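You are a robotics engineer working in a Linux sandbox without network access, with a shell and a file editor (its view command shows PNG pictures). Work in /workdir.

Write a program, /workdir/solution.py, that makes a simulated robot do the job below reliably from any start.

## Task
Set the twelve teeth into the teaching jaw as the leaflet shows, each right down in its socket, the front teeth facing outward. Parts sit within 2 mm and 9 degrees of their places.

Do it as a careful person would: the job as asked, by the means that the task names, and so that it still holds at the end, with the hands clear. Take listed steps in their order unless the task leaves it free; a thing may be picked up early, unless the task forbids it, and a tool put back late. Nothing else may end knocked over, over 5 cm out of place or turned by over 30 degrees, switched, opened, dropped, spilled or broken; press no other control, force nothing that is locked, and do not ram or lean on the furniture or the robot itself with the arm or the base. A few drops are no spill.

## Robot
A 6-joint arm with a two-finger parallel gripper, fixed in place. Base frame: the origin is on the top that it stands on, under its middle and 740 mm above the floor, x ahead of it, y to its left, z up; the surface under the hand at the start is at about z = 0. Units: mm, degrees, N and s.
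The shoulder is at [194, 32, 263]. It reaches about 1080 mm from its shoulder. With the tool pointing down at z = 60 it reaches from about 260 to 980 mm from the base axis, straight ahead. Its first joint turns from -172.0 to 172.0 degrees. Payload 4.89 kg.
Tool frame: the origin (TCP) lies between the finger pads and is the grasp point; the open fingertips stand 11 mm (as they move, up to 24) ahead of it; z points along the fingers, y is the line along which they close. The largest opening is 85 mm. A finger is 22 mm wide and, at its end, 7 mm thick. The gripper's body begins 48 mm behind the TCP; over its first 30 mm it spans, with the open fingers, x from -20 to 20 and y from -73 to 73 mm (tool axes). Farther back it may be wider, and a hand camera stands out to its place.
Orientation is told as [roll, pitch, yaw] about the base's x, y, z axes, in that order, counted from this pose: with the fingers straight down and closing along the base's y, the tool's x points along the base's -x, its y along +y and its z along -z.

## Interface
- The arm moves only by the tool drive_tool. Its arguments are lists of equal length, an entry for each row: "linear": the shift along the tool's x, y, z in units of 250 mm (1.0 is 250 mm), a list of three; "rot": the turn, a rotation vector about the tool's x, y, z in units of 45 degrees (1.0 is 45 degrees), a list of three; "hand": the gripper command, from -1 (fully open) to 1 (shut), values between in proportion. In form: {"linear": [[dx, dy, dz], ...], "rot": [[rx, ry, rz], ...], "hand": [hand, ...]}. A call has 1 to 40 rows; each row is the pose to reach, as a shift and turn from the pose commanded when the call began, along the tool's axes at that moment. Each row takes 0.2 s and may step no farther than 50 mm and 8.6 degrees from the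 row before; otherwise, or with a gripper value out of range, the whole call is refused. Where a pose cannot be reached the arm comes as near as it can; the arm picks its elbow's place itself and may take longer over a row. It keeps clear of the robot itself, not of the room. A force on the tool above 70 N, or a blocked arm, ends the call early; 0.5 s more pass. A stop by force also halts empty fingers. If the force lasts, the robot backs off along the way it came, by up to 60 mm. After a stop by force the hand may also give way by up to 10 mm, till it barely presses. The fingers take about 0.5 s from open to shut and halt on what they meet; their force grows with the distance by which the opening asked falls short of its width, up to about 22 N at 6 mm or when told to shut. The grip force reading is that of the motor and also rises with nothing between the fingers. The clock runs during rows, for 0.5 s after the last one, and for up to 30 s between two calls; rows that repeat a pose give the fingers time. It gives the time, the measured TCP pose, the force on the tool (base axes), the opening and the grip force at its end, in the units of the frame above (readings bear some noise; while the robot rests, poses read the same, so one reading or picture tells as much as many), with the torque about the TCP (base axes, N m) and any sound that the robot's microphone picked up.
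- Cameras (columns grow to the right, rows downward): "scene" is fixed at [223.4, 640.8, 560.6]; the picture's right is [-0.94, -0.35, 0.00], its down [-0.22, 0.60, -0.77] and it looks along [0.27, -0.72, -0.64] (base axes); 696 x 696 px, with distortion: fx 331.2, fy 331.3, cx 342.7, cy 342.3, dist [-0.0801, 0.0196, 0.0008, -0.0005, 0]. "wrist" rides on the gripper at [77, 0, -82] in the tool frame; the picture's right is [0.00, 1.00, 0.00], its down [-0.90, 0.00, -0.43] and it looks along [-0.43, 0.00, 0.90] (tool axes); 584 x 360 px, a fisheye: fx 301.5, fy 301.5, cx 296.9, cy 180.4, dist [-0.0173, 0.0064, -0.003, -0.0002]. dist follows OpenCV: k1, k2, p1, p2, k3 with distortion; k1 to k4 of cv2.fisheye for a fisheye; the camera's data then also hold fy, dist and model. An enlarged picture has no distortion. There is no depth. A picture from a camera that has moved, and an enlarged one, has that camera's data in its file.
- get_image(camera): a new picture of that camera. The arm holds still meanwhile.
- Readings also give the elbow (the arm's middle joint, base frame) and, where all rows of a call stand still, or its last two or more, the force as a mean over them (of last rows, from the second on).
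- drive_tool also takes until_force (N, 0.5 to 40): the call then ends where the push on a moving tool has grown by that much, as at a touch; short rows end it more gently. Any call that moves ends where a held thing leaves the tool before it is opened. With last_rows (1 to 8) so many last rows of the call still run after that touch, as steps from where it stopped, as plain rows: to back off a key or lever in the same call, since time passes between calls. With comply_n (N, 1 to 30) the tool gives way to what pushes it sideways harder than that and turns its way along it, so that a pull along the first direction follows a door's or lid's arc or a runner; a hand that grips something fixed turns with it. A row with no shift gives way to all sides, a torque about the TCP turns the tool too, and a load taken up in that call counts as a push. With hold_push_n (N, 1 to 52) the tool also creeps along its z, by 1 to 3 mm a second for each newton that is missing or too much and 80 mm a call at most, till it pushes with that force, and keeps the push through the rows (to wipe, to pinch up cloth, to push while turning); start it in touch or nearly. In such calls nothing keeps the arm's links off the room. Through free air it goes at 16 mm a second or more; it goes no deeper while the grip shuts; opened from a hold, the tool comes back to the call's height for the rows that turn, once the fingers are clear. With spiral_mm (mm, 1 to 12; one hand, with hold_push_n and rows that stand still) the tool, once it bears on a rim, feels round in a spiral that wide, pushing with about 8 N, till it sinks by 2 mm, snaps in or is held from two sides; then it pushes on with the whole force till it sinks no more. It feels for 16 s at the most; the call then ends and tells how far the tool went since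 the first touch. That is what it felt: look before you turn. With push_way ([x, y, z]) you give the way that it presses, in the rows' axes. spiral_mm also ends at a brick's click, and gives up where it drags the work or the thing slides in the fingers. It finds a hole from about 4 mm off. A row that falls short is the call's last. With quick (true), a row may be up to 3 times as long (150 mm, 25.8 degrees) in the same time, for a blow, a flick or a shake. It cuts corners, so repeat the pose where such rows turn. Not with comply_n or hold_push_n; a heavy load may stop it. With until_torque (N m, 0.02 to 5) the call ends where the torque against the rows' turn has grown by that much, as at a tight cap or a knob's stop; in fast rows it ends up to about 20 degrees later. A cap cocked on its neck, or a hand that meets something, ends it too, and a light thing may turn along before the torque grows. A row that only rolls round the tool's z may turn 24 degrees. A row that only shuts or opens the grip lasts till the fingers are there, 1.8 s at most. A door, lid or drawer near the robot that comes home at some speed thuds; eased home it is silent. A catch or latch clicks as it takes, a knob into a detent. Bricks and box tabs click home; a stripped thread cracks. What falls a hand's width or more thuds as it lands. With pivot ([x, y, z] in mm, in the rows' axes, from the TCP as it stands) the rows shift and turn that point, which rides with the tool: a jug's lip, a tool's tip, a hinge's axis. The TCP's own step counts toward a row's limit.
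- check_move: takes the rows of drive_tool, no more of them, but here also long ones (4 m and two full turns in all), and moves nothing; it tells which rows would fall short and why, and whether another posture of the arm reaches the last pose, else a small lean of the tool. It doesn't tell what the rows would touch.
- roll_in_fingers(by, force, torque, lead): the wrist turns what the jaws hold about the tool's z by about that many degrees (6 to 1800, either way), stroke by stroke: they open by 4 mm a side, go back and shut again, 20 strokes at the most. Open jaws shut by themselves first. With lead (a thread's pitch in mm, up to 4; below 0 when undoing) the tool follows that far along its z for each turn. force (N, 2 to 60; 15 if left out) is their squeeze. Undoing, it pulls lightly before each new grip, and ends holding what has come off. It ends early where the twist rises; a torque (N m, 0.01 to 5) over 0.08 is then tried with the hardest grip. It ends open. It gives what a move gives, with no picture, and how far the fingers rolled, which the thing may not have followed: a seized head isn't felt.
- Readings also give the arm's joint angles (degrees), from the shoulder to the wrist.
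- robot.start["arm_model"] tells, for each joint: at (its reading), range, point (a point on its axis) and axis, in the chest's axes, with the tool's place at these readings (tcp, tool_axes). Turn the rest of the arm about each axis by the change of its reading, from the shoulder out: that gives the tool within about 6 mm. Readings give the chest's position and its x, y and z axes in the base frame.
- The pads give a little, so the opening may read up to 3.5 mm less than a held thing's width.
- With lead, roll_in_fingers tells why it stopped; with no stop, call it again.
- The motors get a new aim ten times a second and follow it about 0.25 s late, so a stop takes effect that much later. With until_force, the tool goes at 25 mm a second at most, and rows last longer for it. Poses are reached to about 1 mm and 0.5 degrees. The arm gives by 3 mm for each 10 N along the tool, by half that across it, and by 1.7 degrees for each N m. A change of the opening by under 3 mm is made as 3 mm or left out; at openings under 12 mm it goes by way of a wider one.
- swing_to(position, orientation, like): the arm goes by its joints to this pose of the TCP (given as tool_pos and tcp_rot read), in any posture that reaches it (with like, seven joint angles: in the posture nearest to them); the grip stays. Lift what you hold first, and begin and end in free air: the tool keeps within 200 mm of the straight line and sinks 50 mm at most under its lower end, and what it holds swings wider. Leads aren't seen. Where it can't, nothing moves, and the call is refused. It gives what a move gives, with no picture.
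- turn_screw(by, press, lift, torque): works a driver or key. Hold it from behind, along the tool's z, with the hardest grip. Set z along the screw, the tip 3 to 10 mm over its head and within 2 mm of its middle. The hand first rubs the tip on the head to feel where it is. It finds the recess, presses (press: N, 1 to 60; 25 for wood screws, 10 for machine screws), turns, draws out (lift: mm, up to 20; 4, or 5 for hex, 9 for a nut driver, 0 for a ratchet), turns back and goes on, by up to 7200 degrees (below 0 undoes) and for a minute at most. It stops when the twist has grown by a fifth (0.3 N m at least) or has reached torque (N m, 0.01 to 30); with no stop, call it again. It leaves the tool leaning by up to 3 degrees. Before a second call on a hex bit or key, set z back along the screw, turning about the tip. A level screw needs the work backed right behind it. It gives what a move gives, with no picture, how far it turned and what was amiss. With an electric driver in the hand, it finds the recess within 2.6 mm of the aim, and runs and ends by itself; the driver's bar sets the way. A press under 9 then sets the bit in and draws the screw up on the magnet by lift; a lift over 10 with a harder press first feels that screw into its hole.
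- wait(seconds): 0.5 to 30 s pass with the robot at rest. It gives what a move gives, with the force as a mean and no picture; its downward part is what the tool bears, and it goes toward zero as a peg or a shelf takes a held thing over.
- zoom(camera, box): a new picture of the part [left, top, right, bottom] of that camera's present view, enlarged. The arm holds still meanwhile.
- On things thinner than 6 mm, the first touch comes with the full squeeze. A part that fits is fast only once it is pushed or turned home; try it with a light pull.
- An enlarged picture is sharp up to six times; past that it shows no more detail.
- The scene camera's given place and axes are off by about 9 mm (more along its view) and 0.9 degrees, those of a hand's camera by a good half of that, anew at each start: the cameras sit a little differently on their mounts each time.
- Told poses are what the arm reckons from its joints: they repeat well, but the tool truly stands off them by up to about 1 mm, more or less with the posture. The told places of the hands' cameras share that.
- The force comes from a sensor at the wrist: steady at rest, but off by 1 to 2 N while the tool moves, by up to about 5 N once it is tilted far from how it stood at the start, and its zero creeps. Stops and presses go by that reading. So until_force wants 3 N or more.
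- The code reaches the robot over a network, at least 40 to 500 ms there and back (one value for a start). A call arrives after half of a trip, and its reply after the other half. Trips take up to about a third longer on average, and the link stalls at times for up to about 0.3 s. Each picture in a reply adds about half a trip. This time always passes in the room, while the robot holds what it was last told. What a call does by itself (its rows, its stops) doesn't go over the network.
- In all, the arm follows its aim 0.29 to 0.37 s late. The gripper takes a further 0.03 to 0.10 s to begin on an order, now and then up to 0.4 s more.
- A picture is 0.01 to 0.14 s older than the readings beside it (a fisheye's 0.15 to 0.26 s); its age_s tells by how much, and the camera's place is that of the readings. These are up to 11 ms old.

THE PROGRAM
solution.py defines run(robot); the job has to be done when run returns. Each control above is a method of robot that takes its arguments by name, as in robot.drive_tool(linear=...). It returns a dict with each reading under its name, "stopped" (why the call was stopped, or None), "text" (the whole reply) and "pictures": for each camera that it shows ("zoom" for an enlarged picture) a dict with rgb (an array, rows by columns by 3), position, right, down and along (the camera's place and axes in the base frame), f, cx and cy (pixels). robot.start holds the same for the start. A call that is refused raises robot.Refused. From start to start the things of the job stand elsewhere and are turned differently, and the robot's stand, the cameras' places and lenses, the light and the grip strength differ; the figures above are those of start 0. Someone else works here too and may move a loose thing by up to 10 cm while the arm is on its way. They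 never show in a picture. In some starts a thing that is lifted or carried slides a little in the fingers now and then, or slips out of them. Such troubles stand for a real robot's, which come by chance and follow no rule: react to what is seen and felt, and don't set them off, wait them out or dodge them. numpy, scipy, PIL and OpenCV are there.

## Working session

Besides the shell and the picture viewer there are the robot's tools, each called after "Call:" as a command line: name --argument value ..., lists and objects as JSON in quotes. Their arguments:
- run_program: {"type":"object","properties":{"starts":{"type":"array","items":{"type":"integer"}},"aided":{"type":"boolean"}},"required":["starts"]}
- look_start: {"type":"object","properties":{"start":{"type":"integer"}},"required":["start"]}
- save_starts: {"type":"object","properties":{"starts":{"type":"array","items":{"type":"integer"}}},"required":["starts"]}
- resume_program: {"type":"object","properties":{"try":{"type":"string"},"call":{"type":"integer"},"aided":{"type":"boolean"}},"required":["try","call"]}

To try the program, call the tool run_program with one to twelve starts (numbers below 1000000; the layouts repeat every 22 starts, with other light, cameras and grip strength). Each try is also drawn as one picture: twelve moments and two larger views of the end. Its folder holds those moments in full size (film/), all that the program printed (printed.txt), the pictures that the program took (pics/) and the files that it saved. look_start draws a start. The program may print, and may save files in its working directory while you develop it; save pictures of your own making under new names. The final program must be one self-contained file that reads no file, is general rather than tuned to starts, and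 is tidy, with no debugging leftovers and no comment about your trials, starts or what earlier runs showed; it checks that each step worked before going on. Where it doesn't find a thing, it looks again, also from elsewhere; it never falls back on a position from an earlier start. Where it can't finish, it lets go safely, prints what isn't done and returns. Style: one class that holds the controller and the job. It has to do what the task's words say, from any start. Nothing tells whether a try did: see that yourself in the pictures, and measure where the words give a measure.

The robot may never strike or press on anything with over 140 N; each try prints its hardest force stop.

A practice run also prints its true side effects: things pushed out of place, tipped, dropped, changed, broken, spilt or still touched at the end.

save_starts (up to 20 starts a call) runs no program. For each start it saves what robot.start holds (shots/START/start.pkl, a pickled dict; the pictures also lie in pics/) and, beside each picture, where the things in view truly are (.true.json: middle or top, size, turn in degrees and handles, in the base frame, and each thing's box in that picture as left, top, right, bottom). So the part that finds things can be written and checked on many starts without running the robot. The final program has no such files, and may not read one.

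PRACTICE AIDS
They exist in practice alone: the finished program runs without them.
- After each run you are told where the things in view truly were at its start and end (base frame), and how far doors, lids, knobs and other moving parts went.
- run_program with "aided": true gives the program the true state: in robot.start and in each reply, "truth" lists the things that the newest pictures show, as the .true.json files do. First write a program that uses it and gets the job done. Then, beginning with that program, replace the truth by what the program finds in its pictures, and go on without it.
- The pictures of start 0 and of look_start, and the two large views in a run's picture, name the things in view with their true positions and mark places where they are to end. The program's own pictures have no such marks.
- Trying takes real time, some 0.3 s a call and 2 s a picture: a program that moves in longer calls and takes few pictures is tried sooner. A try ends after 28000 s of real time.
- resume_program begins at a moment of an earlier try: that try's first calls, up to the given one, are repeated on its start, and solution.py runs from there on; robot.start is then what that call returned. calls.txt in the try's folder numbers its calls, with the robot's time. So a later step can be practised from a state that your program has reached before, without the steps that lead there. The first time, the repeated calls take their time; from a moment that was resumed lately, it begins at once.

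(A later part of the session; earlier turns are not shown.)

Call:
run_program --starts '[544,545,546,547,548,549,550,551,552,553,554]'

```text
start 544: the program ran to its end; ended at 1200 s after 412 calls; force stops 0; side effects: none; picture: runs/054_start544/film.png
truly, at the start (base frame, mm): teaching jaw middle [526.0, -104.0, 43.0], turned 178.0 degrees; model incisor middle [906.0, -219.0, 24.0], turned -15.0 degrees; model incisor middle [788.0, -248.0, 36.0], turned 84.0 degrees; model incisor middle [688.0, -23.0, 6.0], turned -112.0 degrees; model incisor middle [789.0, -45.0, 24.0], turned -112.0 degrees; model canine middle [506.0, -347.0, 27.0], turned 59.0 degrees; model canine middle [561.0, -264.0, 39.0], turned -132.0 degrees; model premolar middle [606.0, -295.0, 22.0], turned 16.0 degrees; model premolar middle [673.0, -245.0, 34.0], turned 99.0 degrees; model premolar middle [331.0, -319.0, 22.0], turned 62.0 degrees; model premolar middle [169.0, -336.0, 22.0], turned 73.0 degrees; model molar middle [856.0, -72.0, 34.0], turned -129.0 degrees; model molar middle [251.0, -303.0, 34.0], turned -100.0 degrees; tooth board middle [534.0, -178.0, 14.0], turned -176.0 degrees
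truly, at the end (base frame, mm): teaching jaw middle [526.0, -104.0, 43.0], turned 178.0 degrees; model incisor middle [501.0, -48.0, 54.0], turned -139.0 degrees; model incisor middle [518.0, -39.0, 54.0], turned -171.0 degrees; model incisor middle [555.0, -51.0, 54.0], turned 135.0 degrees; model incisor middle [538.0, -40.0, 54.0], turned 165.0 degrees; model canine middle [567.0, -67.0, 57.0], turned 119.0 degrees; model canine middle [487.0, -64.0, 57.0], turned -124.0 degrees; model premolar middle [467.0, -106.0, 52.0], turned 68.0 degrees; model premolar middle [577.0, -88.0, 52.0], turned 111.0 degrees; model premolar middle [476.0, -85.0, 52.0], turned -116.0 degrees; model premolar middle [584.0, -110.0, 52.0], turned -73.0 degrees; model molar middle [592.0, -138.0, 52.0], turned 104.0 degrees; model molar middle [457.0, -134.0, 52.0], turned 72.0 degrees; tooth board middle [534.0, -178.0, 14.0], turned -176.0 degrees

start 545: the program ran to its end; ended at 1346 s after 509 calls; force stops 0; side effects: none; picture: runs/054_start545/film.png
truly, at the start (base frame, mm): teaching jaw middle [462.0, -459.0, 43.0], turned 118.0 degrees; model incisor middle [602.0, -689.0, 8.0], turned -57.0 degrees; model incisor middle [359.0, -720.0, 36.0], turned 97.0 degrees; model incisor middle [341.0, -622.0, 36.0], turned 50.0 degrees; model incisor middle [436.0, -802.0, 24.0], turned 101.0 degrees; model canine middle [208.0, -124.0, 27.0], turned -20.0 degrees; model canine middle [275.0, -368.0, 39.0], turned -73.0 degrees; model premolar middle [266.0, -201.0, 35.0], turned 54.0 degrees; model premolar middle [505.0, -804.0, 8.0], turned -106.0 degrees; model premolar middle [258.0, -389.0, 10.0], turned 45.0 degrees; model premolar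 middle [252.0, -252.0, 35.0], turned 106.0 degrees; model molar middle [545.0, -635.0, 34.0], turned 2.0 degrees; model molar middle [450.0, -182.0, 34.0], turned 89.0 degrees; leaflet middle [139.0, -471.0, 133.0], turned 104.0 degrees; tooth board middle [407.0, -462.0, 14.0], turned 104.0 degrees
truly, at the end (base frame, mm): teaching jaw middle [462.0, -459.0, 43.0], turned 118.0 degrees; model incisor middle [513.0, -420.0, 54.0], turned 134.0 degrees; model incisor middle [523.0, -438.0, 54.0], turned 106.0 degrees; model incisor middle [497.0, -410.0, 54.0], turned 161.0 degrees; model incisor middle [522.0, -457.0, 54.0], turned 75.0 degrees; model canine middle [514.0, -476.0, 57.0], turned 60.0 degrees; model canine middle [476.0, -407.0, 57.0], turned 178.0 degrees; model premolar middle [430.0, -410.0, 53.0], turned 9.0 degrees; model premolar middle [500.0, -495.0, 53.0], turned -129.0 degrees; model premolar middle [453.0, -407.0, 53.0], turned 4.0 degrees; model premolar middle [485.0, -513.0, 53.0], turned -132.0 degrees; model molar middle [465.0, -534.0, 52.0], turned -135.0 degrees; model molar middle [401.0, -415.0, 52.0], turned 13.0 degrees; tooth board middle [407.0, -462.0, 14.0], turned 104.0 degrees; leaflet middle [139.0, -471.0, 133.0], turned 104.0 degrees

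start 546: the program ran to its end; ended at 1322 s after 482 calls; force stops 0; side effects: none; picture: runs/054_start546/film.png
truly, at the start (base frame, mm): teaching jaw middle [143.0, 580.0, 43.0], turned 143.0 degrees; model incisor middle [-50.0, 502.0, 24.0], turned -11.0 degrees; model incisor middle [107.0, 269.0, 24.0], turned 2.0 degrees; model incisor middle [60.0, 450.0, 36.0], turned 93.0 degrees; model incisor middle [10.0, 193.0, 24.0], turned -85.0 degrees; model canine middle [113.0, 755.0, 9.0], turned 5.0 degrees; model canine middle [322.0, 574.0, 27.0], turned -62.0 degrees; model premolar middle [369.0, 720.0, 34.0], turned -60.0 degrees; model premolar middle [-150.0, 374.0, 8.0], turned -37.0 degrees; model premolar middle [285.0, 837.0, 34.0], turned -143.0 degrees; model premolar middle [95.0, 348.0, 34.0], turned -15.0 degrees; model molar middle [-49.0, 418.0, 34.0], turned 10.0 degrees; model molar middle [192.0, 862.0, 14.0], turned -32.0 degrees; leaflet middle [-137.0, 664.0, 133.0], turned 52.0 degrees; tooth board middle [136.0, 538.0, 14.0], turned 54.0 degrees
truly, at the end (base frame, mm): teaching jaw middle [143.0, 580.0, 43.0], turned 143.0 degrees; model incisor middle [174.0, 637.0, 54.0], turned 156.0 degrees; model incisor middle [190.0, 626.0, 54.0], turned 130.0 degrees; model incisor middle [198.0, 608.0, 54.0], turned 100.0 degrees; model incisor middle [155.0, 640.0, 54.0], turned -175.0 degrees; model canine middle [198.0, 587.0, 57.0], turned 85.0 degrees; model canine middle [134.0, 634.0, 57.0], turned -159.0 degrees; model premolar middle [187.0, 542.0, 52.0], turned -108.0 degrees; model premolar middle [194.0, 564.0, 52.0], turned -104.0 degrees; model premolar middle [114.0, 624.0, 52.0],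 turned 29.0 degrees; model premolar middle [94.0, 612.0, 52.0], turned 34.0 degrees; model molar middle [69.0, 595.0, 52.0], turned -143.0 degrees; model molar middle [178.0, 514.0, 52.0], turned -111.0 degrees; tooth board middle [136.0, 538.0, 14.0], turned 54.0 degrees; leaflet middle [-137.0, 664.0, 133.0], turned 52.0 degrees

start 547: the program ran to its end; ended at 1081 s after 427 calls; force stops 0; side effects: none; picture: runs/054_start547/film.png
truly, at the start (base frame, mm): teaching jaw middle [324.0, -475.0, 43.0], turned 100.0 degrees; model incisor middle [366.0, -846.0, 24.0], turned -173.0 degrees; model incisor middle [250.0, -688.0, 36.0], turned -168.0 degrees; model incisor middle [325.0, -816.0, 24.0], turned 101.0 degrees; model incisor middle [498.0, -686.0, 6.0], turned -82.0 degrees; model canine middle [173.0, -195.0, 39.0], turned 44.0 degrees; model canine middle [442.0, -394.0, 27.0], turned 107.0 degrees; model premolar middle [181.0, -132.0, 22.0], turned 136.0 degrees; model premolar middle [470.0, -566.0, 22.0], turned 174.0 degrees; model premolar middle [179.0, -417.0, 22.0], turned 83.0 degrees; model premolar middle [149.0, -263.0, 22.0], turned -109.0 degrees; model molar middle [454.0, -658.0, 34.0], turned -81.0 degrees; model molar middle [400.0, -178.0, 22.0], turned 128.0 degrees; tooth board middle [321.0, -475.0, 14.0], turned 100.0 degrees
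truly, at the end (base frame, mm): teaching jaw middle [324.0, -475.0, 43.0], turned 100.0 degrees; model incisor middle [373.0, -439.0, 54.0], turned 144.0 degrees; model incisor middle [385.0, -454.0, 54.0], turned 115.0 degrees; model incisor middle [389.0, -473.0, 54.0], turned 88.0 degrees; model incisor middle [382.0, -492.0, 54.0], turned 57.0 degrees; model canine middle [369.0, -507.0, 57.0], turned 42.0 degrees; model canine middle [354.0, -429.0, 57.0], turned 160.0 degrees; model premolar middle [330.0, -533.0, 52.0], turned -150.0 degrees; model premolar middle [332.0, -422.0, 52.0], turned -13.0 degrees; model premolar middle [309.0, -418.0, 52.0], turned -9.0 degrees; model premolar middle [350.0, -521.0, 52.0], turned 34.0 degrees; model molar middle [304.0, -547.0, 52.0], turned -154.0 degrees; model molar middle [280.0, -414.0, 52.0], turned 174.0 degrees; tooth board middle [321.0, -475.0, 14.0], turned 100.0 degrees; leaflet middle [49.0, -571.0, 133.0], turned 104.0 degrees

start 548: the program ran to its end; ended at 1181 s after 420 calls; force stops 0; side effects: none; picture: runs/054_start548/film.png
truly, at the start (base frame, mm): teaching jaw middle [443.0, -385.0, 43.0], turned -20.0 degrees; model incisor middle [441.0, -520.0, 24.0], turned 75.0 degrees; model incisor middle [765.0, -504.0, 24.0], turned 27.0 degrees; model incisor middle [818.0, -473.0, 24.0], turned -65.0 degrees; model incisor middle [662.0, -324.0, 24.0], turned 143.0 degrees; model canine middle [296.0, -275.0, 39.0], turned -163.0 degrees; model canine middle [193.0, -506.0, 10.0], turned -11.0 degrees; model premolar middle [273.0, -394.0, 34.0], turned 166.0 degrees; model premolar middle [802.0, -533.0, 22.0], turned 31.0 degrees; model premolar middle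 [96.0, -328.0, 22.0], turned -130.0 degrees; model premolar middle [267.0, -449.0, 34.0], turned -5.0 degrees; model molar middle [686.0, -322.0, 13.0], turned 156.0 degrees; model molar middle [248.0, -241.0, 34.0], turned -60.0 degrees; leaflet middle [422.0, -686.0, 133.0], turned 171.0 degrees; tooth board middle [443.0, -399.0, 14.0], turned 166.0 degrees
truly, at the end (base frame, mm): teaching jaw middle [443.0, -385.0, 43.0], turned -20.0 degrees; model incisor middle [430.0, -448.0, 54.0], turned -7.0 degrees; model incisor middle [412.0, -441.0, 54.0], turned -33.0 degrees; model incisor middle [400.0, -427.0, 54.0], turned -63.0 degrees; model incisor middle [449.0, -445.0, 54.0], turned 22.0 degrees; model canine middle [467.0, -434.0, 57.0], turned 39.0 degrees; model canine middle [393.0, -407.0, 57.0], turned -80.0 degrees; model premolar middle [390.0, -384.0, 52.0], turned 93.0 degrees; model premolar middle [390.0, -360.0, 52.0], turned -91.0 degrees; model premolar middle [500.0, -401.0, 52.0], turned -130.0 degrees; model premolar middle [484.0, -419.0, 52.0], turned 46.0 degrees; model molar middle [391.0, -331.0, 52.0], turned -94.0 degrees; model molar middle [518.0, -378.0, 52.0], turned 53.0 degrees; tooth board middle [443.0, -399.0, 14.0], turned 166.0 degrees; leaflet middle [422.0, -686.0, 133.0], turned 171.0 degrees

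start 549: the program ran to its end; ended at 1080 s after 440 calls; force stops 0; side effects: none; picture: runs/054_start549/film.png
truly, at the start (base frame, mm): teaching jaw middle [504.0, -232.0, 43.0], turned 125.0 degrees; model incisor middle [849.0, -302.0, 24.0], turned 81.0 degrees; model incisor middle [805.0, -437.0, 24.0], turned -91.0 degrees; model incisor middle [809.0, -195.0, 24.0], turned -129.0 degrees; model incisor middle [744.0, -445.0, 24.0], turned -174.0 degrees; model canine middle [292.0, -195.0, 39.0], turned 50.0 degrees; model canine middle [276.0, -374.0, 39.0], turned -17.0 degrees; model premolar middle [238.0, -420.0, 22.0], turned -38.0 degrees; model premolar middle [495.0, -426.0, 22.0], turned 42.0 degrees; model premolar middle [378.0, -416.0, 22.0], turned -165.0 degrees; model premolar middle [165.0, -310.0, 34.0], turned 141.0 degrees; model molar middle [858.0, -321.0, 14.0], turned -173.0 degrees; model molar middle [108.0, -385.0, 14.0], turned -159.0 degrees; tooth board middle [495.0, -300.0, 14.0], turned 176.0 degrees; leaflet middle [426.0, -563.0, 133.0], turned 178.0 degrees
truly, at the end (base frame, mm): teaching jaw middle [504.0, -232.0, 43.0], turned 125.0 degrees; model incisor middle [533.0, -178.0, 54.0], turned 168.0 degrees; model incisor middle [562.0, -203.0, 54.0], turned 113.0 degrees; model incisor middle [551.0, -187.0, 54.0], turned 139.0 degrees; model incisor middle [564.0, -222.0, 54.0], turned 83.0 degrees; model canine middle [558.0, -242.0, 57.0], turned 66.0 degrees; model canine middle [512.0, -178.0, 57.0], turned -175.0 degrees; model premolar middle [535.0, -282.0, 52.0], turned -125.0 degrees; model premolar middle [466.0, -187.0, 52.0], turned -164.0 degrees; model premolar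 middle [547.0, -262.0, 52.0], turned 59.0 degrees; model premolar middle [489.0, -181.0, 52.0], turned 12.0 degrees; model molar middle [516.0, -305.0, 52.0], turned -128.0 degrees; model molar middle [439.0, -195.0, 52.0], turned 20.0 degrees; tooth board middle [495.0, -300.0, 14.0], turned 176.0 degrees

start 550: the program ran to its end; ended at 1440 s after 489 calls; force stops 0; side effects: none; picture: runs/054_start550/film.png
truly, at the start (base frame, mm): teaching jaw middle [587.0, -146.0, 43.0], turned -166.0 degrees; model incisor middle [751.0, -189.0, 36.0], turned -64.0 degrees; model incisor middle [939.0, -183.0, 24.0], turned 94.0 degrees; model incisor middle [904.0, 49.0, 24.0], turned -58.0 degrees; model incisor middle [938.0, -117.0, 24.0], turned -146.0 degrees; model canine middle [277.0, -133.0, 39.0], turned 178.0 degrees; model canine middle [441.0, -30.0, 9.0], turned 62.0 degrees; model premolar middle [575.0, 6.0, 22.0], turned 80.0 degrees; model premolar middle [799.0, -3.0, 34.0], turned 135.0 degrees; model premolar middle [366.0, -314.0, 34.0], turned -121.0 degrees; model premolar middle [171.0, -233.0, 8.0], turned 173.0 degrees; model molar middle [793.0, -230.0, 22.0], turned -177.0 degrees; model molar middle [448.0, -293.0, 34.0], turned -29.0 degrees; leaflet middle [699.0, -396.0, 133.0], turned -164.0 degrees; tooth board middle [588.0, -149.0, 14.0], turned -166.0 degrees
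truly, at the end (base frame, mm): teaching jaw middle [587.0, -146.0, 43.0], turned -166.0 degrees; model incisor middle [547.0, -100.0, 54.0], turned -123.0 degrees; model incisor middle [599.0, -87.0, 54.0], turned 152.0 degrees; model incisor middle [562.0, -87.0, 54.0], turned -153.0 degrees; model incisor middle [581.0, -82.0, 54.0], turned -177.0 degrees; model canine middle [616.0, -99.0, 57.0], turned 136.0 degrees; model canine middle [539.0, -119.0, 57.0], turned -107.0 degrees; model premolar middle [531.0, -165.0, 52.0], turned 85.0 degrees; model premolar middle [535.0, -142.0, 52.0], turned -99.0 degrees; model premolar middle [645.0, -135.0, 52.0], turned -56.0 degrees; model premolar middle [631.0, -117.0, 52.0], turned 127.0 degrees; model molar middle [529.0, -194.0, 52.0], turned -92.0 degrees; model molar middle [661.0, -161.0, 52.0], turned -60.0 degrees; tooth board middle [588.0, -149.0, 14.0], turned -166.0 degrees; leaflet middle [699.0, -396.0, 133.0], turned -164.0 degrees
Trouble: the arm stopped on its way: stopped in row 16: the held thing left the tool; the commanded pose is now the measured one.

start 551: the program ran to its end; ended at 1206 s after 439 calls; force stops 0; side effects: none; picture: runs/054_start551/film.png
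truly, at the start (base frame, mm): teaching jaw middle [427.0, -299.0, 43.0], turned 171.0 degrees; model incisor middle [804.0, -435.0, 24.0], turned -107.0 degrees; model incisor middle [697.0, -430.0, 36.0], turned 146.0 degrees; model incisor middle [744.0, -266.0, 36.0], turned -74.0 degrees; model incisor middle [644.0, -209.0, 24.0], turned -70.0 degrees; model canine middle [81.0, -292.0, 27.0], turned -122.0 degrees; model canine middle [338.0, -414.0, 27.0], turned 3.0 degrees; model premolar middle [200.0, -180.0, 34.0], turned 23.0 degrees; model premolar middle [831.0, -332.0, 22.0], turned -100.0 degrees; model premolar middle [142.0, -370.0, 34.0], turned 104.0 degrees; model premolar middle [255.0, -199.0, 34.0], turned -151.0 degrees; model molar middle [561.0, -150.0, 22.0], turned -11.0 degrees; model molar middle [238.0, -407.0, 17.0], turned -36.0 degrees; tooth board middle [426.0, -302.0, 14.0], turned 171.0 degrees
truly, at the end (base frame, mm): teaching jaw middle [427.0, -299.0, 43.0], turned 171.0 degrees; model incisor middle [461.0, -249.0, 54.0], turned 128.0 degrees; model incisor middle [446.0, -237.0, 54.0], turned 158.0 degrees; model incisor middle [426.0, -235.0, 54.0], turned -175.0 degrees; model incisor middle [408.0, -241.0, 54.0], turned -145.0 degrees; model canine middle [471.0, -267.0, 57.0], turned 111.0 degrees; model canine middle [393.0, -256.0, 57.0], turned -130.0 degrees; model premolar middle [484.0, -312.0, 52.0], turned -79.0 degrees; model premolar middle [379.0, -275.0, 52.0], turned 58.0 degrees; model premolar middle [368.0, -295.0, 52.0], turned -118.0 degrees; model premolar middle [479.0, -290.0, 52.0], turned 105.0 degrees; model molar middle [355.0, -321.0, 52.0], turned -115.0 degrees; model molar middle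 [489.0, -341.0, 52.0], turned 98.0 degrees; tooth board middle [426.0, -302.0, 14.0], turned 171.0 degrees; leaflet middle [421.0, -559.0, 133.0], turned 169.0 degrees

start 552: the program ran to its end; ended at 1227 s after 416 calls; force stops 0; side effects: none; picture: runs/054_start552/film.png
truly, at the start (base frame, mm): teaching jaw middle [577.0, -262.0, 43.0], turned 165.0 degrees; model incisor middle [834.0, -385.0, 6.0], turned 44.0 degrees; model incisor middle [647.0, -102.0, 36.0], turned -1.0 degrees; model incisor middle [937.0, -136.0, 24.0], turned 113.0 degrees; model incisor middle [737.0, -82.0, 36.0], turned -3.0 degrees; model canine middle [242.0, -315.0, 27.0], turned 94.0 degrees; model canine middle [659.0, -63.0, 27.0], turned 90.0 degrees; model premolar middle [275.0, -370.0, 22.0], turned -166.0 degrees; model premolar middle [850.0, -97.0, 34.0], turned 130.0 degrees; model premolar middle [213.0, -265.0, 22.0], turned 53.0 degrees; model premolar middle [378.0, -307.0, 34.0], turned 33.0 degrees; model molar middle [801.0, -49.0, 22.0], turned 160.0 degrees; model molar middle [334.0, -110.0, 22.0], turned 90.0 degrees; tooth board middle [570.0, -208.0, 14.0], turned -173.0 degrees
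truly, at the end (base frame, mm): teaching jaw middle [577.0, -263.0, 43.0], turned 165.0 degrees; model incisor middle [617.0, -217.0, 54.0], turned 121.0 degrees; model incisor middle [585.0, -198.0, 54.0], turned 179.0 degrees; model incisor middle [604.0, -203.0, 54.0], turned 152.0 degrees; model incisor middle [565.0, -203.0, 54.0], turned -152.0 degrees; model canine middle [549.0, -215.0, 57.0], turned -136.0 degrees; model canine middle [625.0, -236.0, 57.0], turned 107.0 degrees; model premolar middle [519.0, -251.0, 52.0], turned 56.0 degrees; model premolar middle [633.0, -282.0, 52.0], turned 95.0 degrees; model premolar middle [630.0, -259.0, 52.0], turned -81.0 degrees; model premolar middle [533.0, -233.0, 52.0], turned -129.0 degrees; model molar middle [503.0, -277.0, 52.0], turned 59.0 degrees; model molar middle [634.0, -311.0, 52.0], turned 91.0 degrees; tooth board middle [570.0, -208.0, 14.0], turned -173.0 degrees; leaflet middle [606.0, -499.0, 133.0], turned -173.0 degrees

start 553: the program ran to its end; ended at 1440 s after 510 calls; force stops 0; side effects: none; picture: runs/054_start553/film.png
truly, at the start (base frame, mm): teaching jaw middle [204.0, -466.0, 43.0], turned -72.0 degrees; model incisor middle [168.0, -269.0, 36.0], turned -84.0 degrees; model incisor middle [401.0, -366.0, 24.0], turned 34.0 degrees; model incisor middle [352.0, -233.0, 36.0], turned 172.0 degrees; model incisor middle [337.0, -279.0, 36.0], turned 0.0 degrees; model canine middle [407.0, -705.0, 9.0], turned -72.0 degrees; model canine middle [322.0, -834.0, 27.0], turned -44.0 degrees; model premolar middle [371.0, -419.0, 34.0], turned -177.0 degrees; model premolar middle [172.0, -231.0, 34.0], turned -80.0 degrees; model premolar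 middle [404.0, -539.0, 22.0], turned -133.0 degrees; model premolar middle [138.0, -665.0, 8.0], turned -106.0 degrees; model molar middle [169.0, -88.0, 13.0], turned 34.0 degrees; model molar middle [395.0, -767.0, 22.0], turned 0.0 degrees; tooth board middle [263.0, -459.0, 14.0], turned -89.0 degrees
truly, at the end (base frame, mm): teaching jaw middle [204.0, -466.0, 43.0], turned -72.0 degrees; model incisor middle [144.0, -457.0, 54.0], turned -115.0 degrees; model incisor middle [146.0, -495.0, 54.0], turned -57.0 degrees; model incisor middle [140.0, -477.0, 54.0], turned -85.0 degrees; model incisor middle [160.0, -508.0, 54.0], turned -28.0 degrees; model canine middle [155.0, -440.0, 57.0], turned -131.0 degrees; model canine middle [180.0, -515.0, 57.0], turned -13.0 degrees; model premolar middle [226.0, -520.0, 52.0], turned -1.0 degrees; model premolar middle [171.0, -424.0, 52.0], turned -138.0 degrees; model premolar middle [189.0, -409.0, 52.0], turned 37.0 degrees; model premolar middle [202.0, -519.0, 52.0], turned 174.0 degrees; model molar middle [214.0, -391.0, 52.0], turned 34.0 degrees; model molar middle [255.0, -520.0, 52.0], turned -178.0 degrees; tooth board middle [263.0, -459.0, 14.0], turned -89.0 degrees; leaflet middle [544.0, -543.0, 133.0], turned -91.0 degrees

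start 554: the program ran to its end; ended at 1174 s after 446 calls; force stops 0; side effects: none; picture: runs/054_start554/film.png
truly, at the start (base frame, mm): teaching jaw middle [576.0, -146.0, 43.0], turned -166.0 degrees; model incisor middle [451.0, 32.0, 24.0], turned -118.0 degrees; model incisor middle [471.0, -10.0, 36.0], turned 82.0 degrees; model incisor middle [852.0, 54.0, 24.0], turned 4.0 degrees; model incisor middle [666.0, 95.0, 6.0], turned -22.0 degrees; model canine middle [209.0, -237.0, 27.0], turned 27.0 degrees; model canine middle [536.0, 36.0, 39.0], turned 67.0 degrees; model premolar middle [641.0, 12.0, 34.0], turned 59.0 degrees; model premolar middle [907.0, -81.0, 22.0], turned -122.0 degrees; model premolar middle [558.0, -23.0, 34.0], turned 178.0 degrees; model premolar middle [188.0, -201.0, 22.0], turned 88.0 degrees; model molar middle [812.0, -108.0, 34.0], turned 84.0 degrees; model molar middle [265.0, -306.0, 13.0], turned 23.0 degrees; leaflet middle [565.0, -366.0, 133.0], turned -166.0 degrees
truly, at the end (base frame, mm): teaching jaw middle [576.0, -146.0, 43.0], turned -166.0 degrees; model incisor middle [551.0, -86.0, 54.0], turned -153.0 degrees; model incisor middle [588.0, -87.0, 54.0], turned 151.0 degrees; model incisor middle [570.0, -81.0, 54.0], turned -178.0 degrees; model incisor middle [537.0, -100.0, 54.0], turned -123.0 degrees; model canine middle [605.0, -100.0, 57.0], turned 135.0 degrees; model canine middle [528.0, -119.0, 57.0], turned -107.0 degrees; model premolar middle [620.0, -117.0, 52.0], turned -52.0 degrees; model premolar middle [520.0, -165.0, 52.0], turned 85.0 degrees; model premolar middle [634.0, -135.0, 52.0], turned -56.0 degrees; model premolar middle [523.0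, -142.0, 52.0], turned -99.0 degrees; model molar middle [519.0, -194.0, 52.0], turned -92.0 degrees; model molar middle [650.0, -161.0, 52.0], turned -59.0 degrees; tooth board middle [537.0, -77.0, 14.0], turned -166.0 degrees; leaflet middle [565.0, -366.0, 133.0], turned -166.0 degrees
```

```bash
cd /workdir && J=$(find . -name judge.py | head -1); echo $J; cat $J; ls runs/054_start544
```

```text
./dev/judge.py
"""stdin: start jawx jawy jawyaw then x y z yaw for 4 incisors, 2 canines, 4 premolars, 2 molars. argv: run prefix"""
exec(open('/workdir/dev/lib.py').read())
Z={'molar':52,'premolar':52.4,'canine':57,'incisor':54}; K=['incisor']*4+['canine']*2+['premolar']*4+['molar']*2
for l in sys.stdin:
    v=np.array(l.split(),float); st=int(v[0]); J=flat(v[1],v[2],50,v[3])@flat(0,4.6); T=v[4:].reshape(12,4); E=[]
    for s in jaw_shape().sockets:
        P=J@s.pose; c=np.append(P[:2,3],Z[s.kind]); t=min((t for t,k in zip(T,K) if k==s.kind),key=lambda t:length(t[:3]-c))
        E.append((length(t[:3]-c),abs((t[3]-yaw_of(P)+90)%(360 if TEETH[s.kind].keyed else 180)-90)))
    order=[]
    for f in sorted(glob.glob('/workdir/runs/%s_start%d/pics/*zoom*.json'%(sys.argv[1],st)),key=lambda f:int(os.path.basename(f).split('_')[0])):
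        p=json.load(open(f))
        if 'position' not in p: continue
        C=camera_pose(p); z=C[:3,:3]@(0,-.43,.9); x=C[:3,:3]@(0,-.9,-.43); tip=C[:3,3]-77*x+100*z
        s=min(jaw_shape().sockets,key=lambda s:length((J@s.pose)[:2,3]-tip[:2]))
        if tip[2]<101 and length((J@s.pose)[:2,3]-tip[:2])<14 and (not order or order[-1] is not s): order.append(s)
    print(st,'worst %.1f mm %.0f deg'%tuple(np.max(E,0)),''.join(s.kind[0] for s in order))
calls.txt
film
film.png
pics
printed.txt
solution.py
```

```bash
cd /workdir && for d in runs/054_*; do echo "== $d"; cat $d/printed.txt | cut -c1-160 | tail -22; done
```

```text
== runs/054_start544
== runs/054_start545
== runs/054_start546
== runs/054_start547
== runs/054_start548
== runs/054_start549
== runs/054_start550
Trouble: the arm stopped on its way: stopped in row 16: the held thing left the tool; the commanded pose is now the measured one.
== runs/054_start551
== runs/054_start552
== runs/054_start553
== runs/054_start554
```

```bash
cd /workdir && cat > /tmp/e054.txt <<'E'
544 526 -104 178 501 -48 54 -139 518 -39 54 -171 555 -51 54 135 538 -40 54 165 567 -67 57 119 487 -64 57 -124 467 -106 52 68 577 -88 52 111 476 -85 52 -116 584 -110 52 -73 592 -138 52 104 457 -134 52 72
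545 462 -459 118 513 -420 54 134 523 -438 54 106 497 -410 54 161 522 -457 54 75 514 -476 57 60 476 -407 57 178 430 -410 53 9 500 -495 53 -129 453 -407 53 4 485 -513 53 -132 465 -534 52 -135 401 -415 52 13
546 143 580 143 174 637 54 156 190 626 54 130 198 608 54 100 155 640 54 -175 198 587 57 85 134 634 57 -159 187 542 52 -108 194 564 52 -104 114 624 52 29 94 612 52 34 69 595 52 -143 178 514 52 -111
547 324 -475 100 373 -439 54 144 385 -454 54 115 389 -473 54 88 382 -492 54 57 369 -507 57 42 354 -429 57 160 330 -533 52 -150 332 -422 52 -13 309 -418 52 -9 350 -521 52 34 304 -547 52 -154 280 -414 52 174
548 443 -385 -20 430 -448 54 -7 412 -441 54 -33 400 -427 54 -63 449 -445 54 22 467 -434 57 39 393 -407 57 -80 390 -384 52 93 390 -360 52 -91 500 -401 52 -130 484 -419 52 46 391 -331 52 -94 518 -378 52 53
549 504 -232 125 533 -178 54 168 562 -203 54 113 551 -187 54 139 564 -222 54 83 558 -242 57 66 512 -178 57 -175 535 -282 52 -125 466 -187 52 -164 547 -262 52 59 489 -181 52 12 516 -305 52 -128 439 -195 52 20
550 587 -146 -166 547 -100 54 -123 599 -87 54 152 562 -87 54 -153 581 -82 54 -177 616 -99 57 136 539 -119 57 -107 531 -165 52 85 535 -142 52 -99 645 -135 52 -56 631 -117 52 127 529 -194 52 -92 661 -161 52 -60
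551 427 -299 171 461 -249 54 128 446 -237 54 158 426 -235 54 -175 408 -241 54 -145 471 -267 57 111 393 -256 57 -130 484 -312 52 -79 379 -275 52 58 368 -295 52 -118 479 -290 52 105 355 -321 52 -115 489 -341 52 98
552 577 -263 165 617 -217 54 121 585 -198 54 179 604 -203 54 152 565 -203 54 -152 549 -215 57 -136 625 -236 57 107 519 -251 52 56 633 -282 52 95 630 -259 52 -81 533 -233 52 -129 503 -277 52 59 634 -311 52 91
553 204 -466 -72 144 -457 54 -115 146 -495 54 -57 140 -477 54 -85 160 -508 54 -28 155 -440 57 -131 180 -515 57 -13 226 -520 52 -1 171 -424 52 -138 189 -409 52 37 202 -519 52 174 214 -391 52 34 255 -520 52 -178
554 576 -146 -166 551 -86 54 -153 588 -87 54 151 570 -81 54 -178 537 -100 54 -123 605 -100 57 135 528 -119 57 -107 620 -117 52 -52 520 -165 52 85 634 -135 52 -56 523 -142 52 -99 519 -194 52 -92 650 -161 52 -59
E
python dev/judge.py 054 < /tmp/e054.txt; cmp solution.py keep/final_v3.py && echo same; for d in runs/054_*; do echo -n "$d: "; grep -ciE "left the tool" $d/calls.txt; done; head -5 runs/054_start550/calls.txt | cut -c1-250; for d in runs/053_*; do echo -n "$d: "; grep -c "left the tool" $d/printed.txt; done
```

```text
544 worst 1.2 mm 2 deg mmppppcciiii
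545 worst 1.0 mm 3 deg mmppppcciiii
546 worst 1.2 mm 1 deg mmppppcciiii
547 worst 1.0 mm 2 deg mmppppcciiii
548 worst 1.0 mm 2 deg mmppppcciiii
549 worst 1.3 mm 2 deg mmppppcciiii
550 worst 1.3 mm 2 deg mmppppcciiii
551 worst 1.6 mm 2 deg mmppppcciiii
552 worst 1.4 mm 1 deg mmppppcciiii
553 worst 1.3 mm 2 deg mmppppcciiii
554 worst 1.3 mm 1 deg mmppppcciiii
same
runs/054_start544: 0
runs/054_start545: 0
runs/054_start546: 0
runs/054_start547: 0
runs/054_start548: 0
runs/054_start549: 0
runs/054_start550: 0
runs/054_start551: 0
runs/054_start552: 0
runs/054_start553: 0
runs/054_start554: 0
1 1.1 s drive_tool
2 1.5 s zoom
3 5.5 s drive_tool
4 5.9 s zoom
5 11.3 s drive_tool
runs/053_start533: 0
runs/053_start534: 0
runs/053_start535: 0
runs/053_start536: 2
runs/053_start537: 0
runs/053_start538: 0
runs/053_start539: 2
runs/053_start540: 2
runs/053_start541: 1
runs/053_start542: 0
runs/053_start543: 1
```

View /workdir/runs/054_start550/film.png

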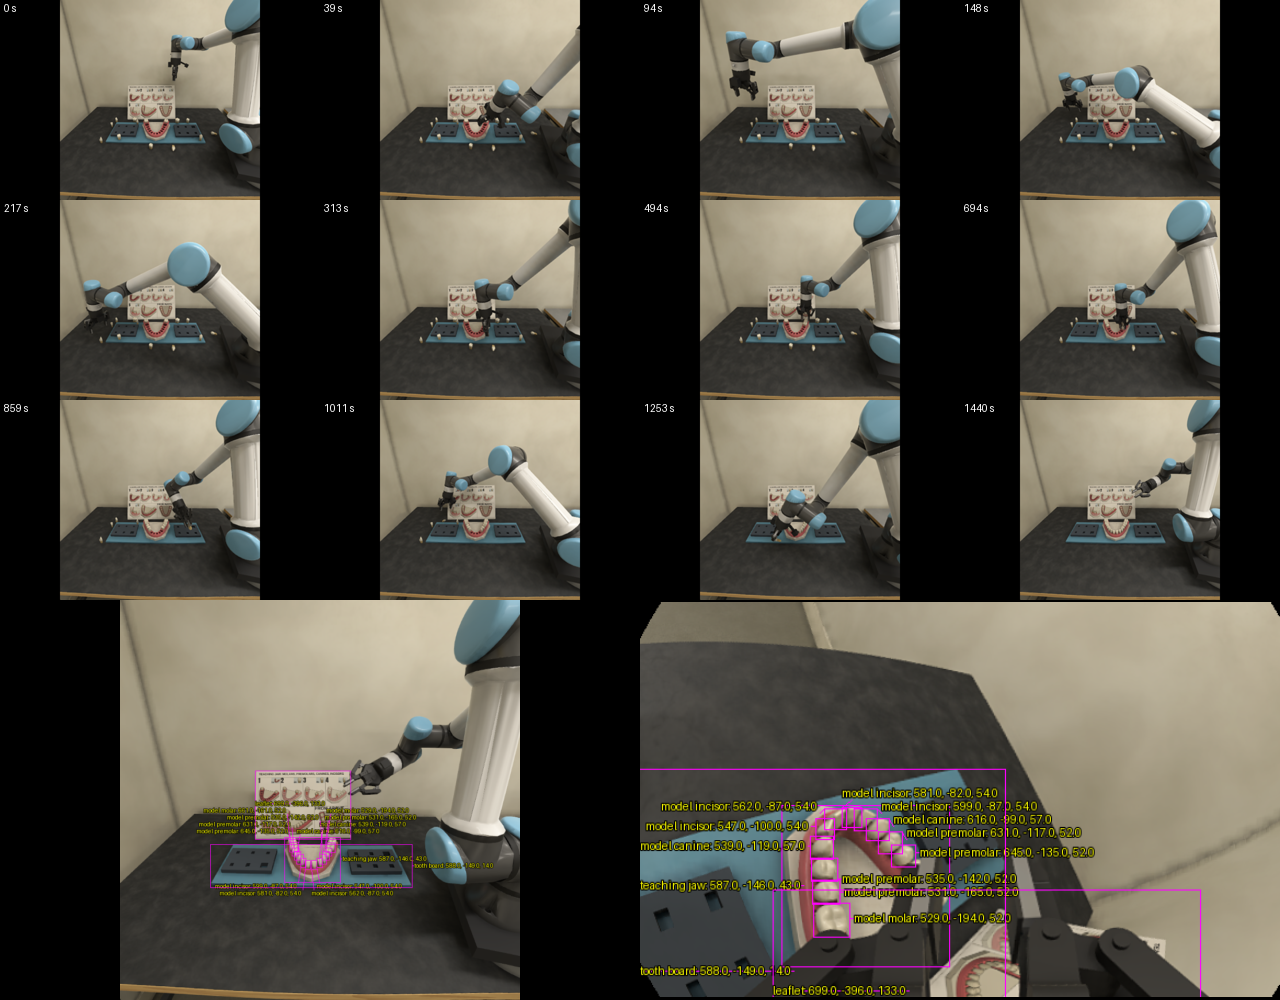

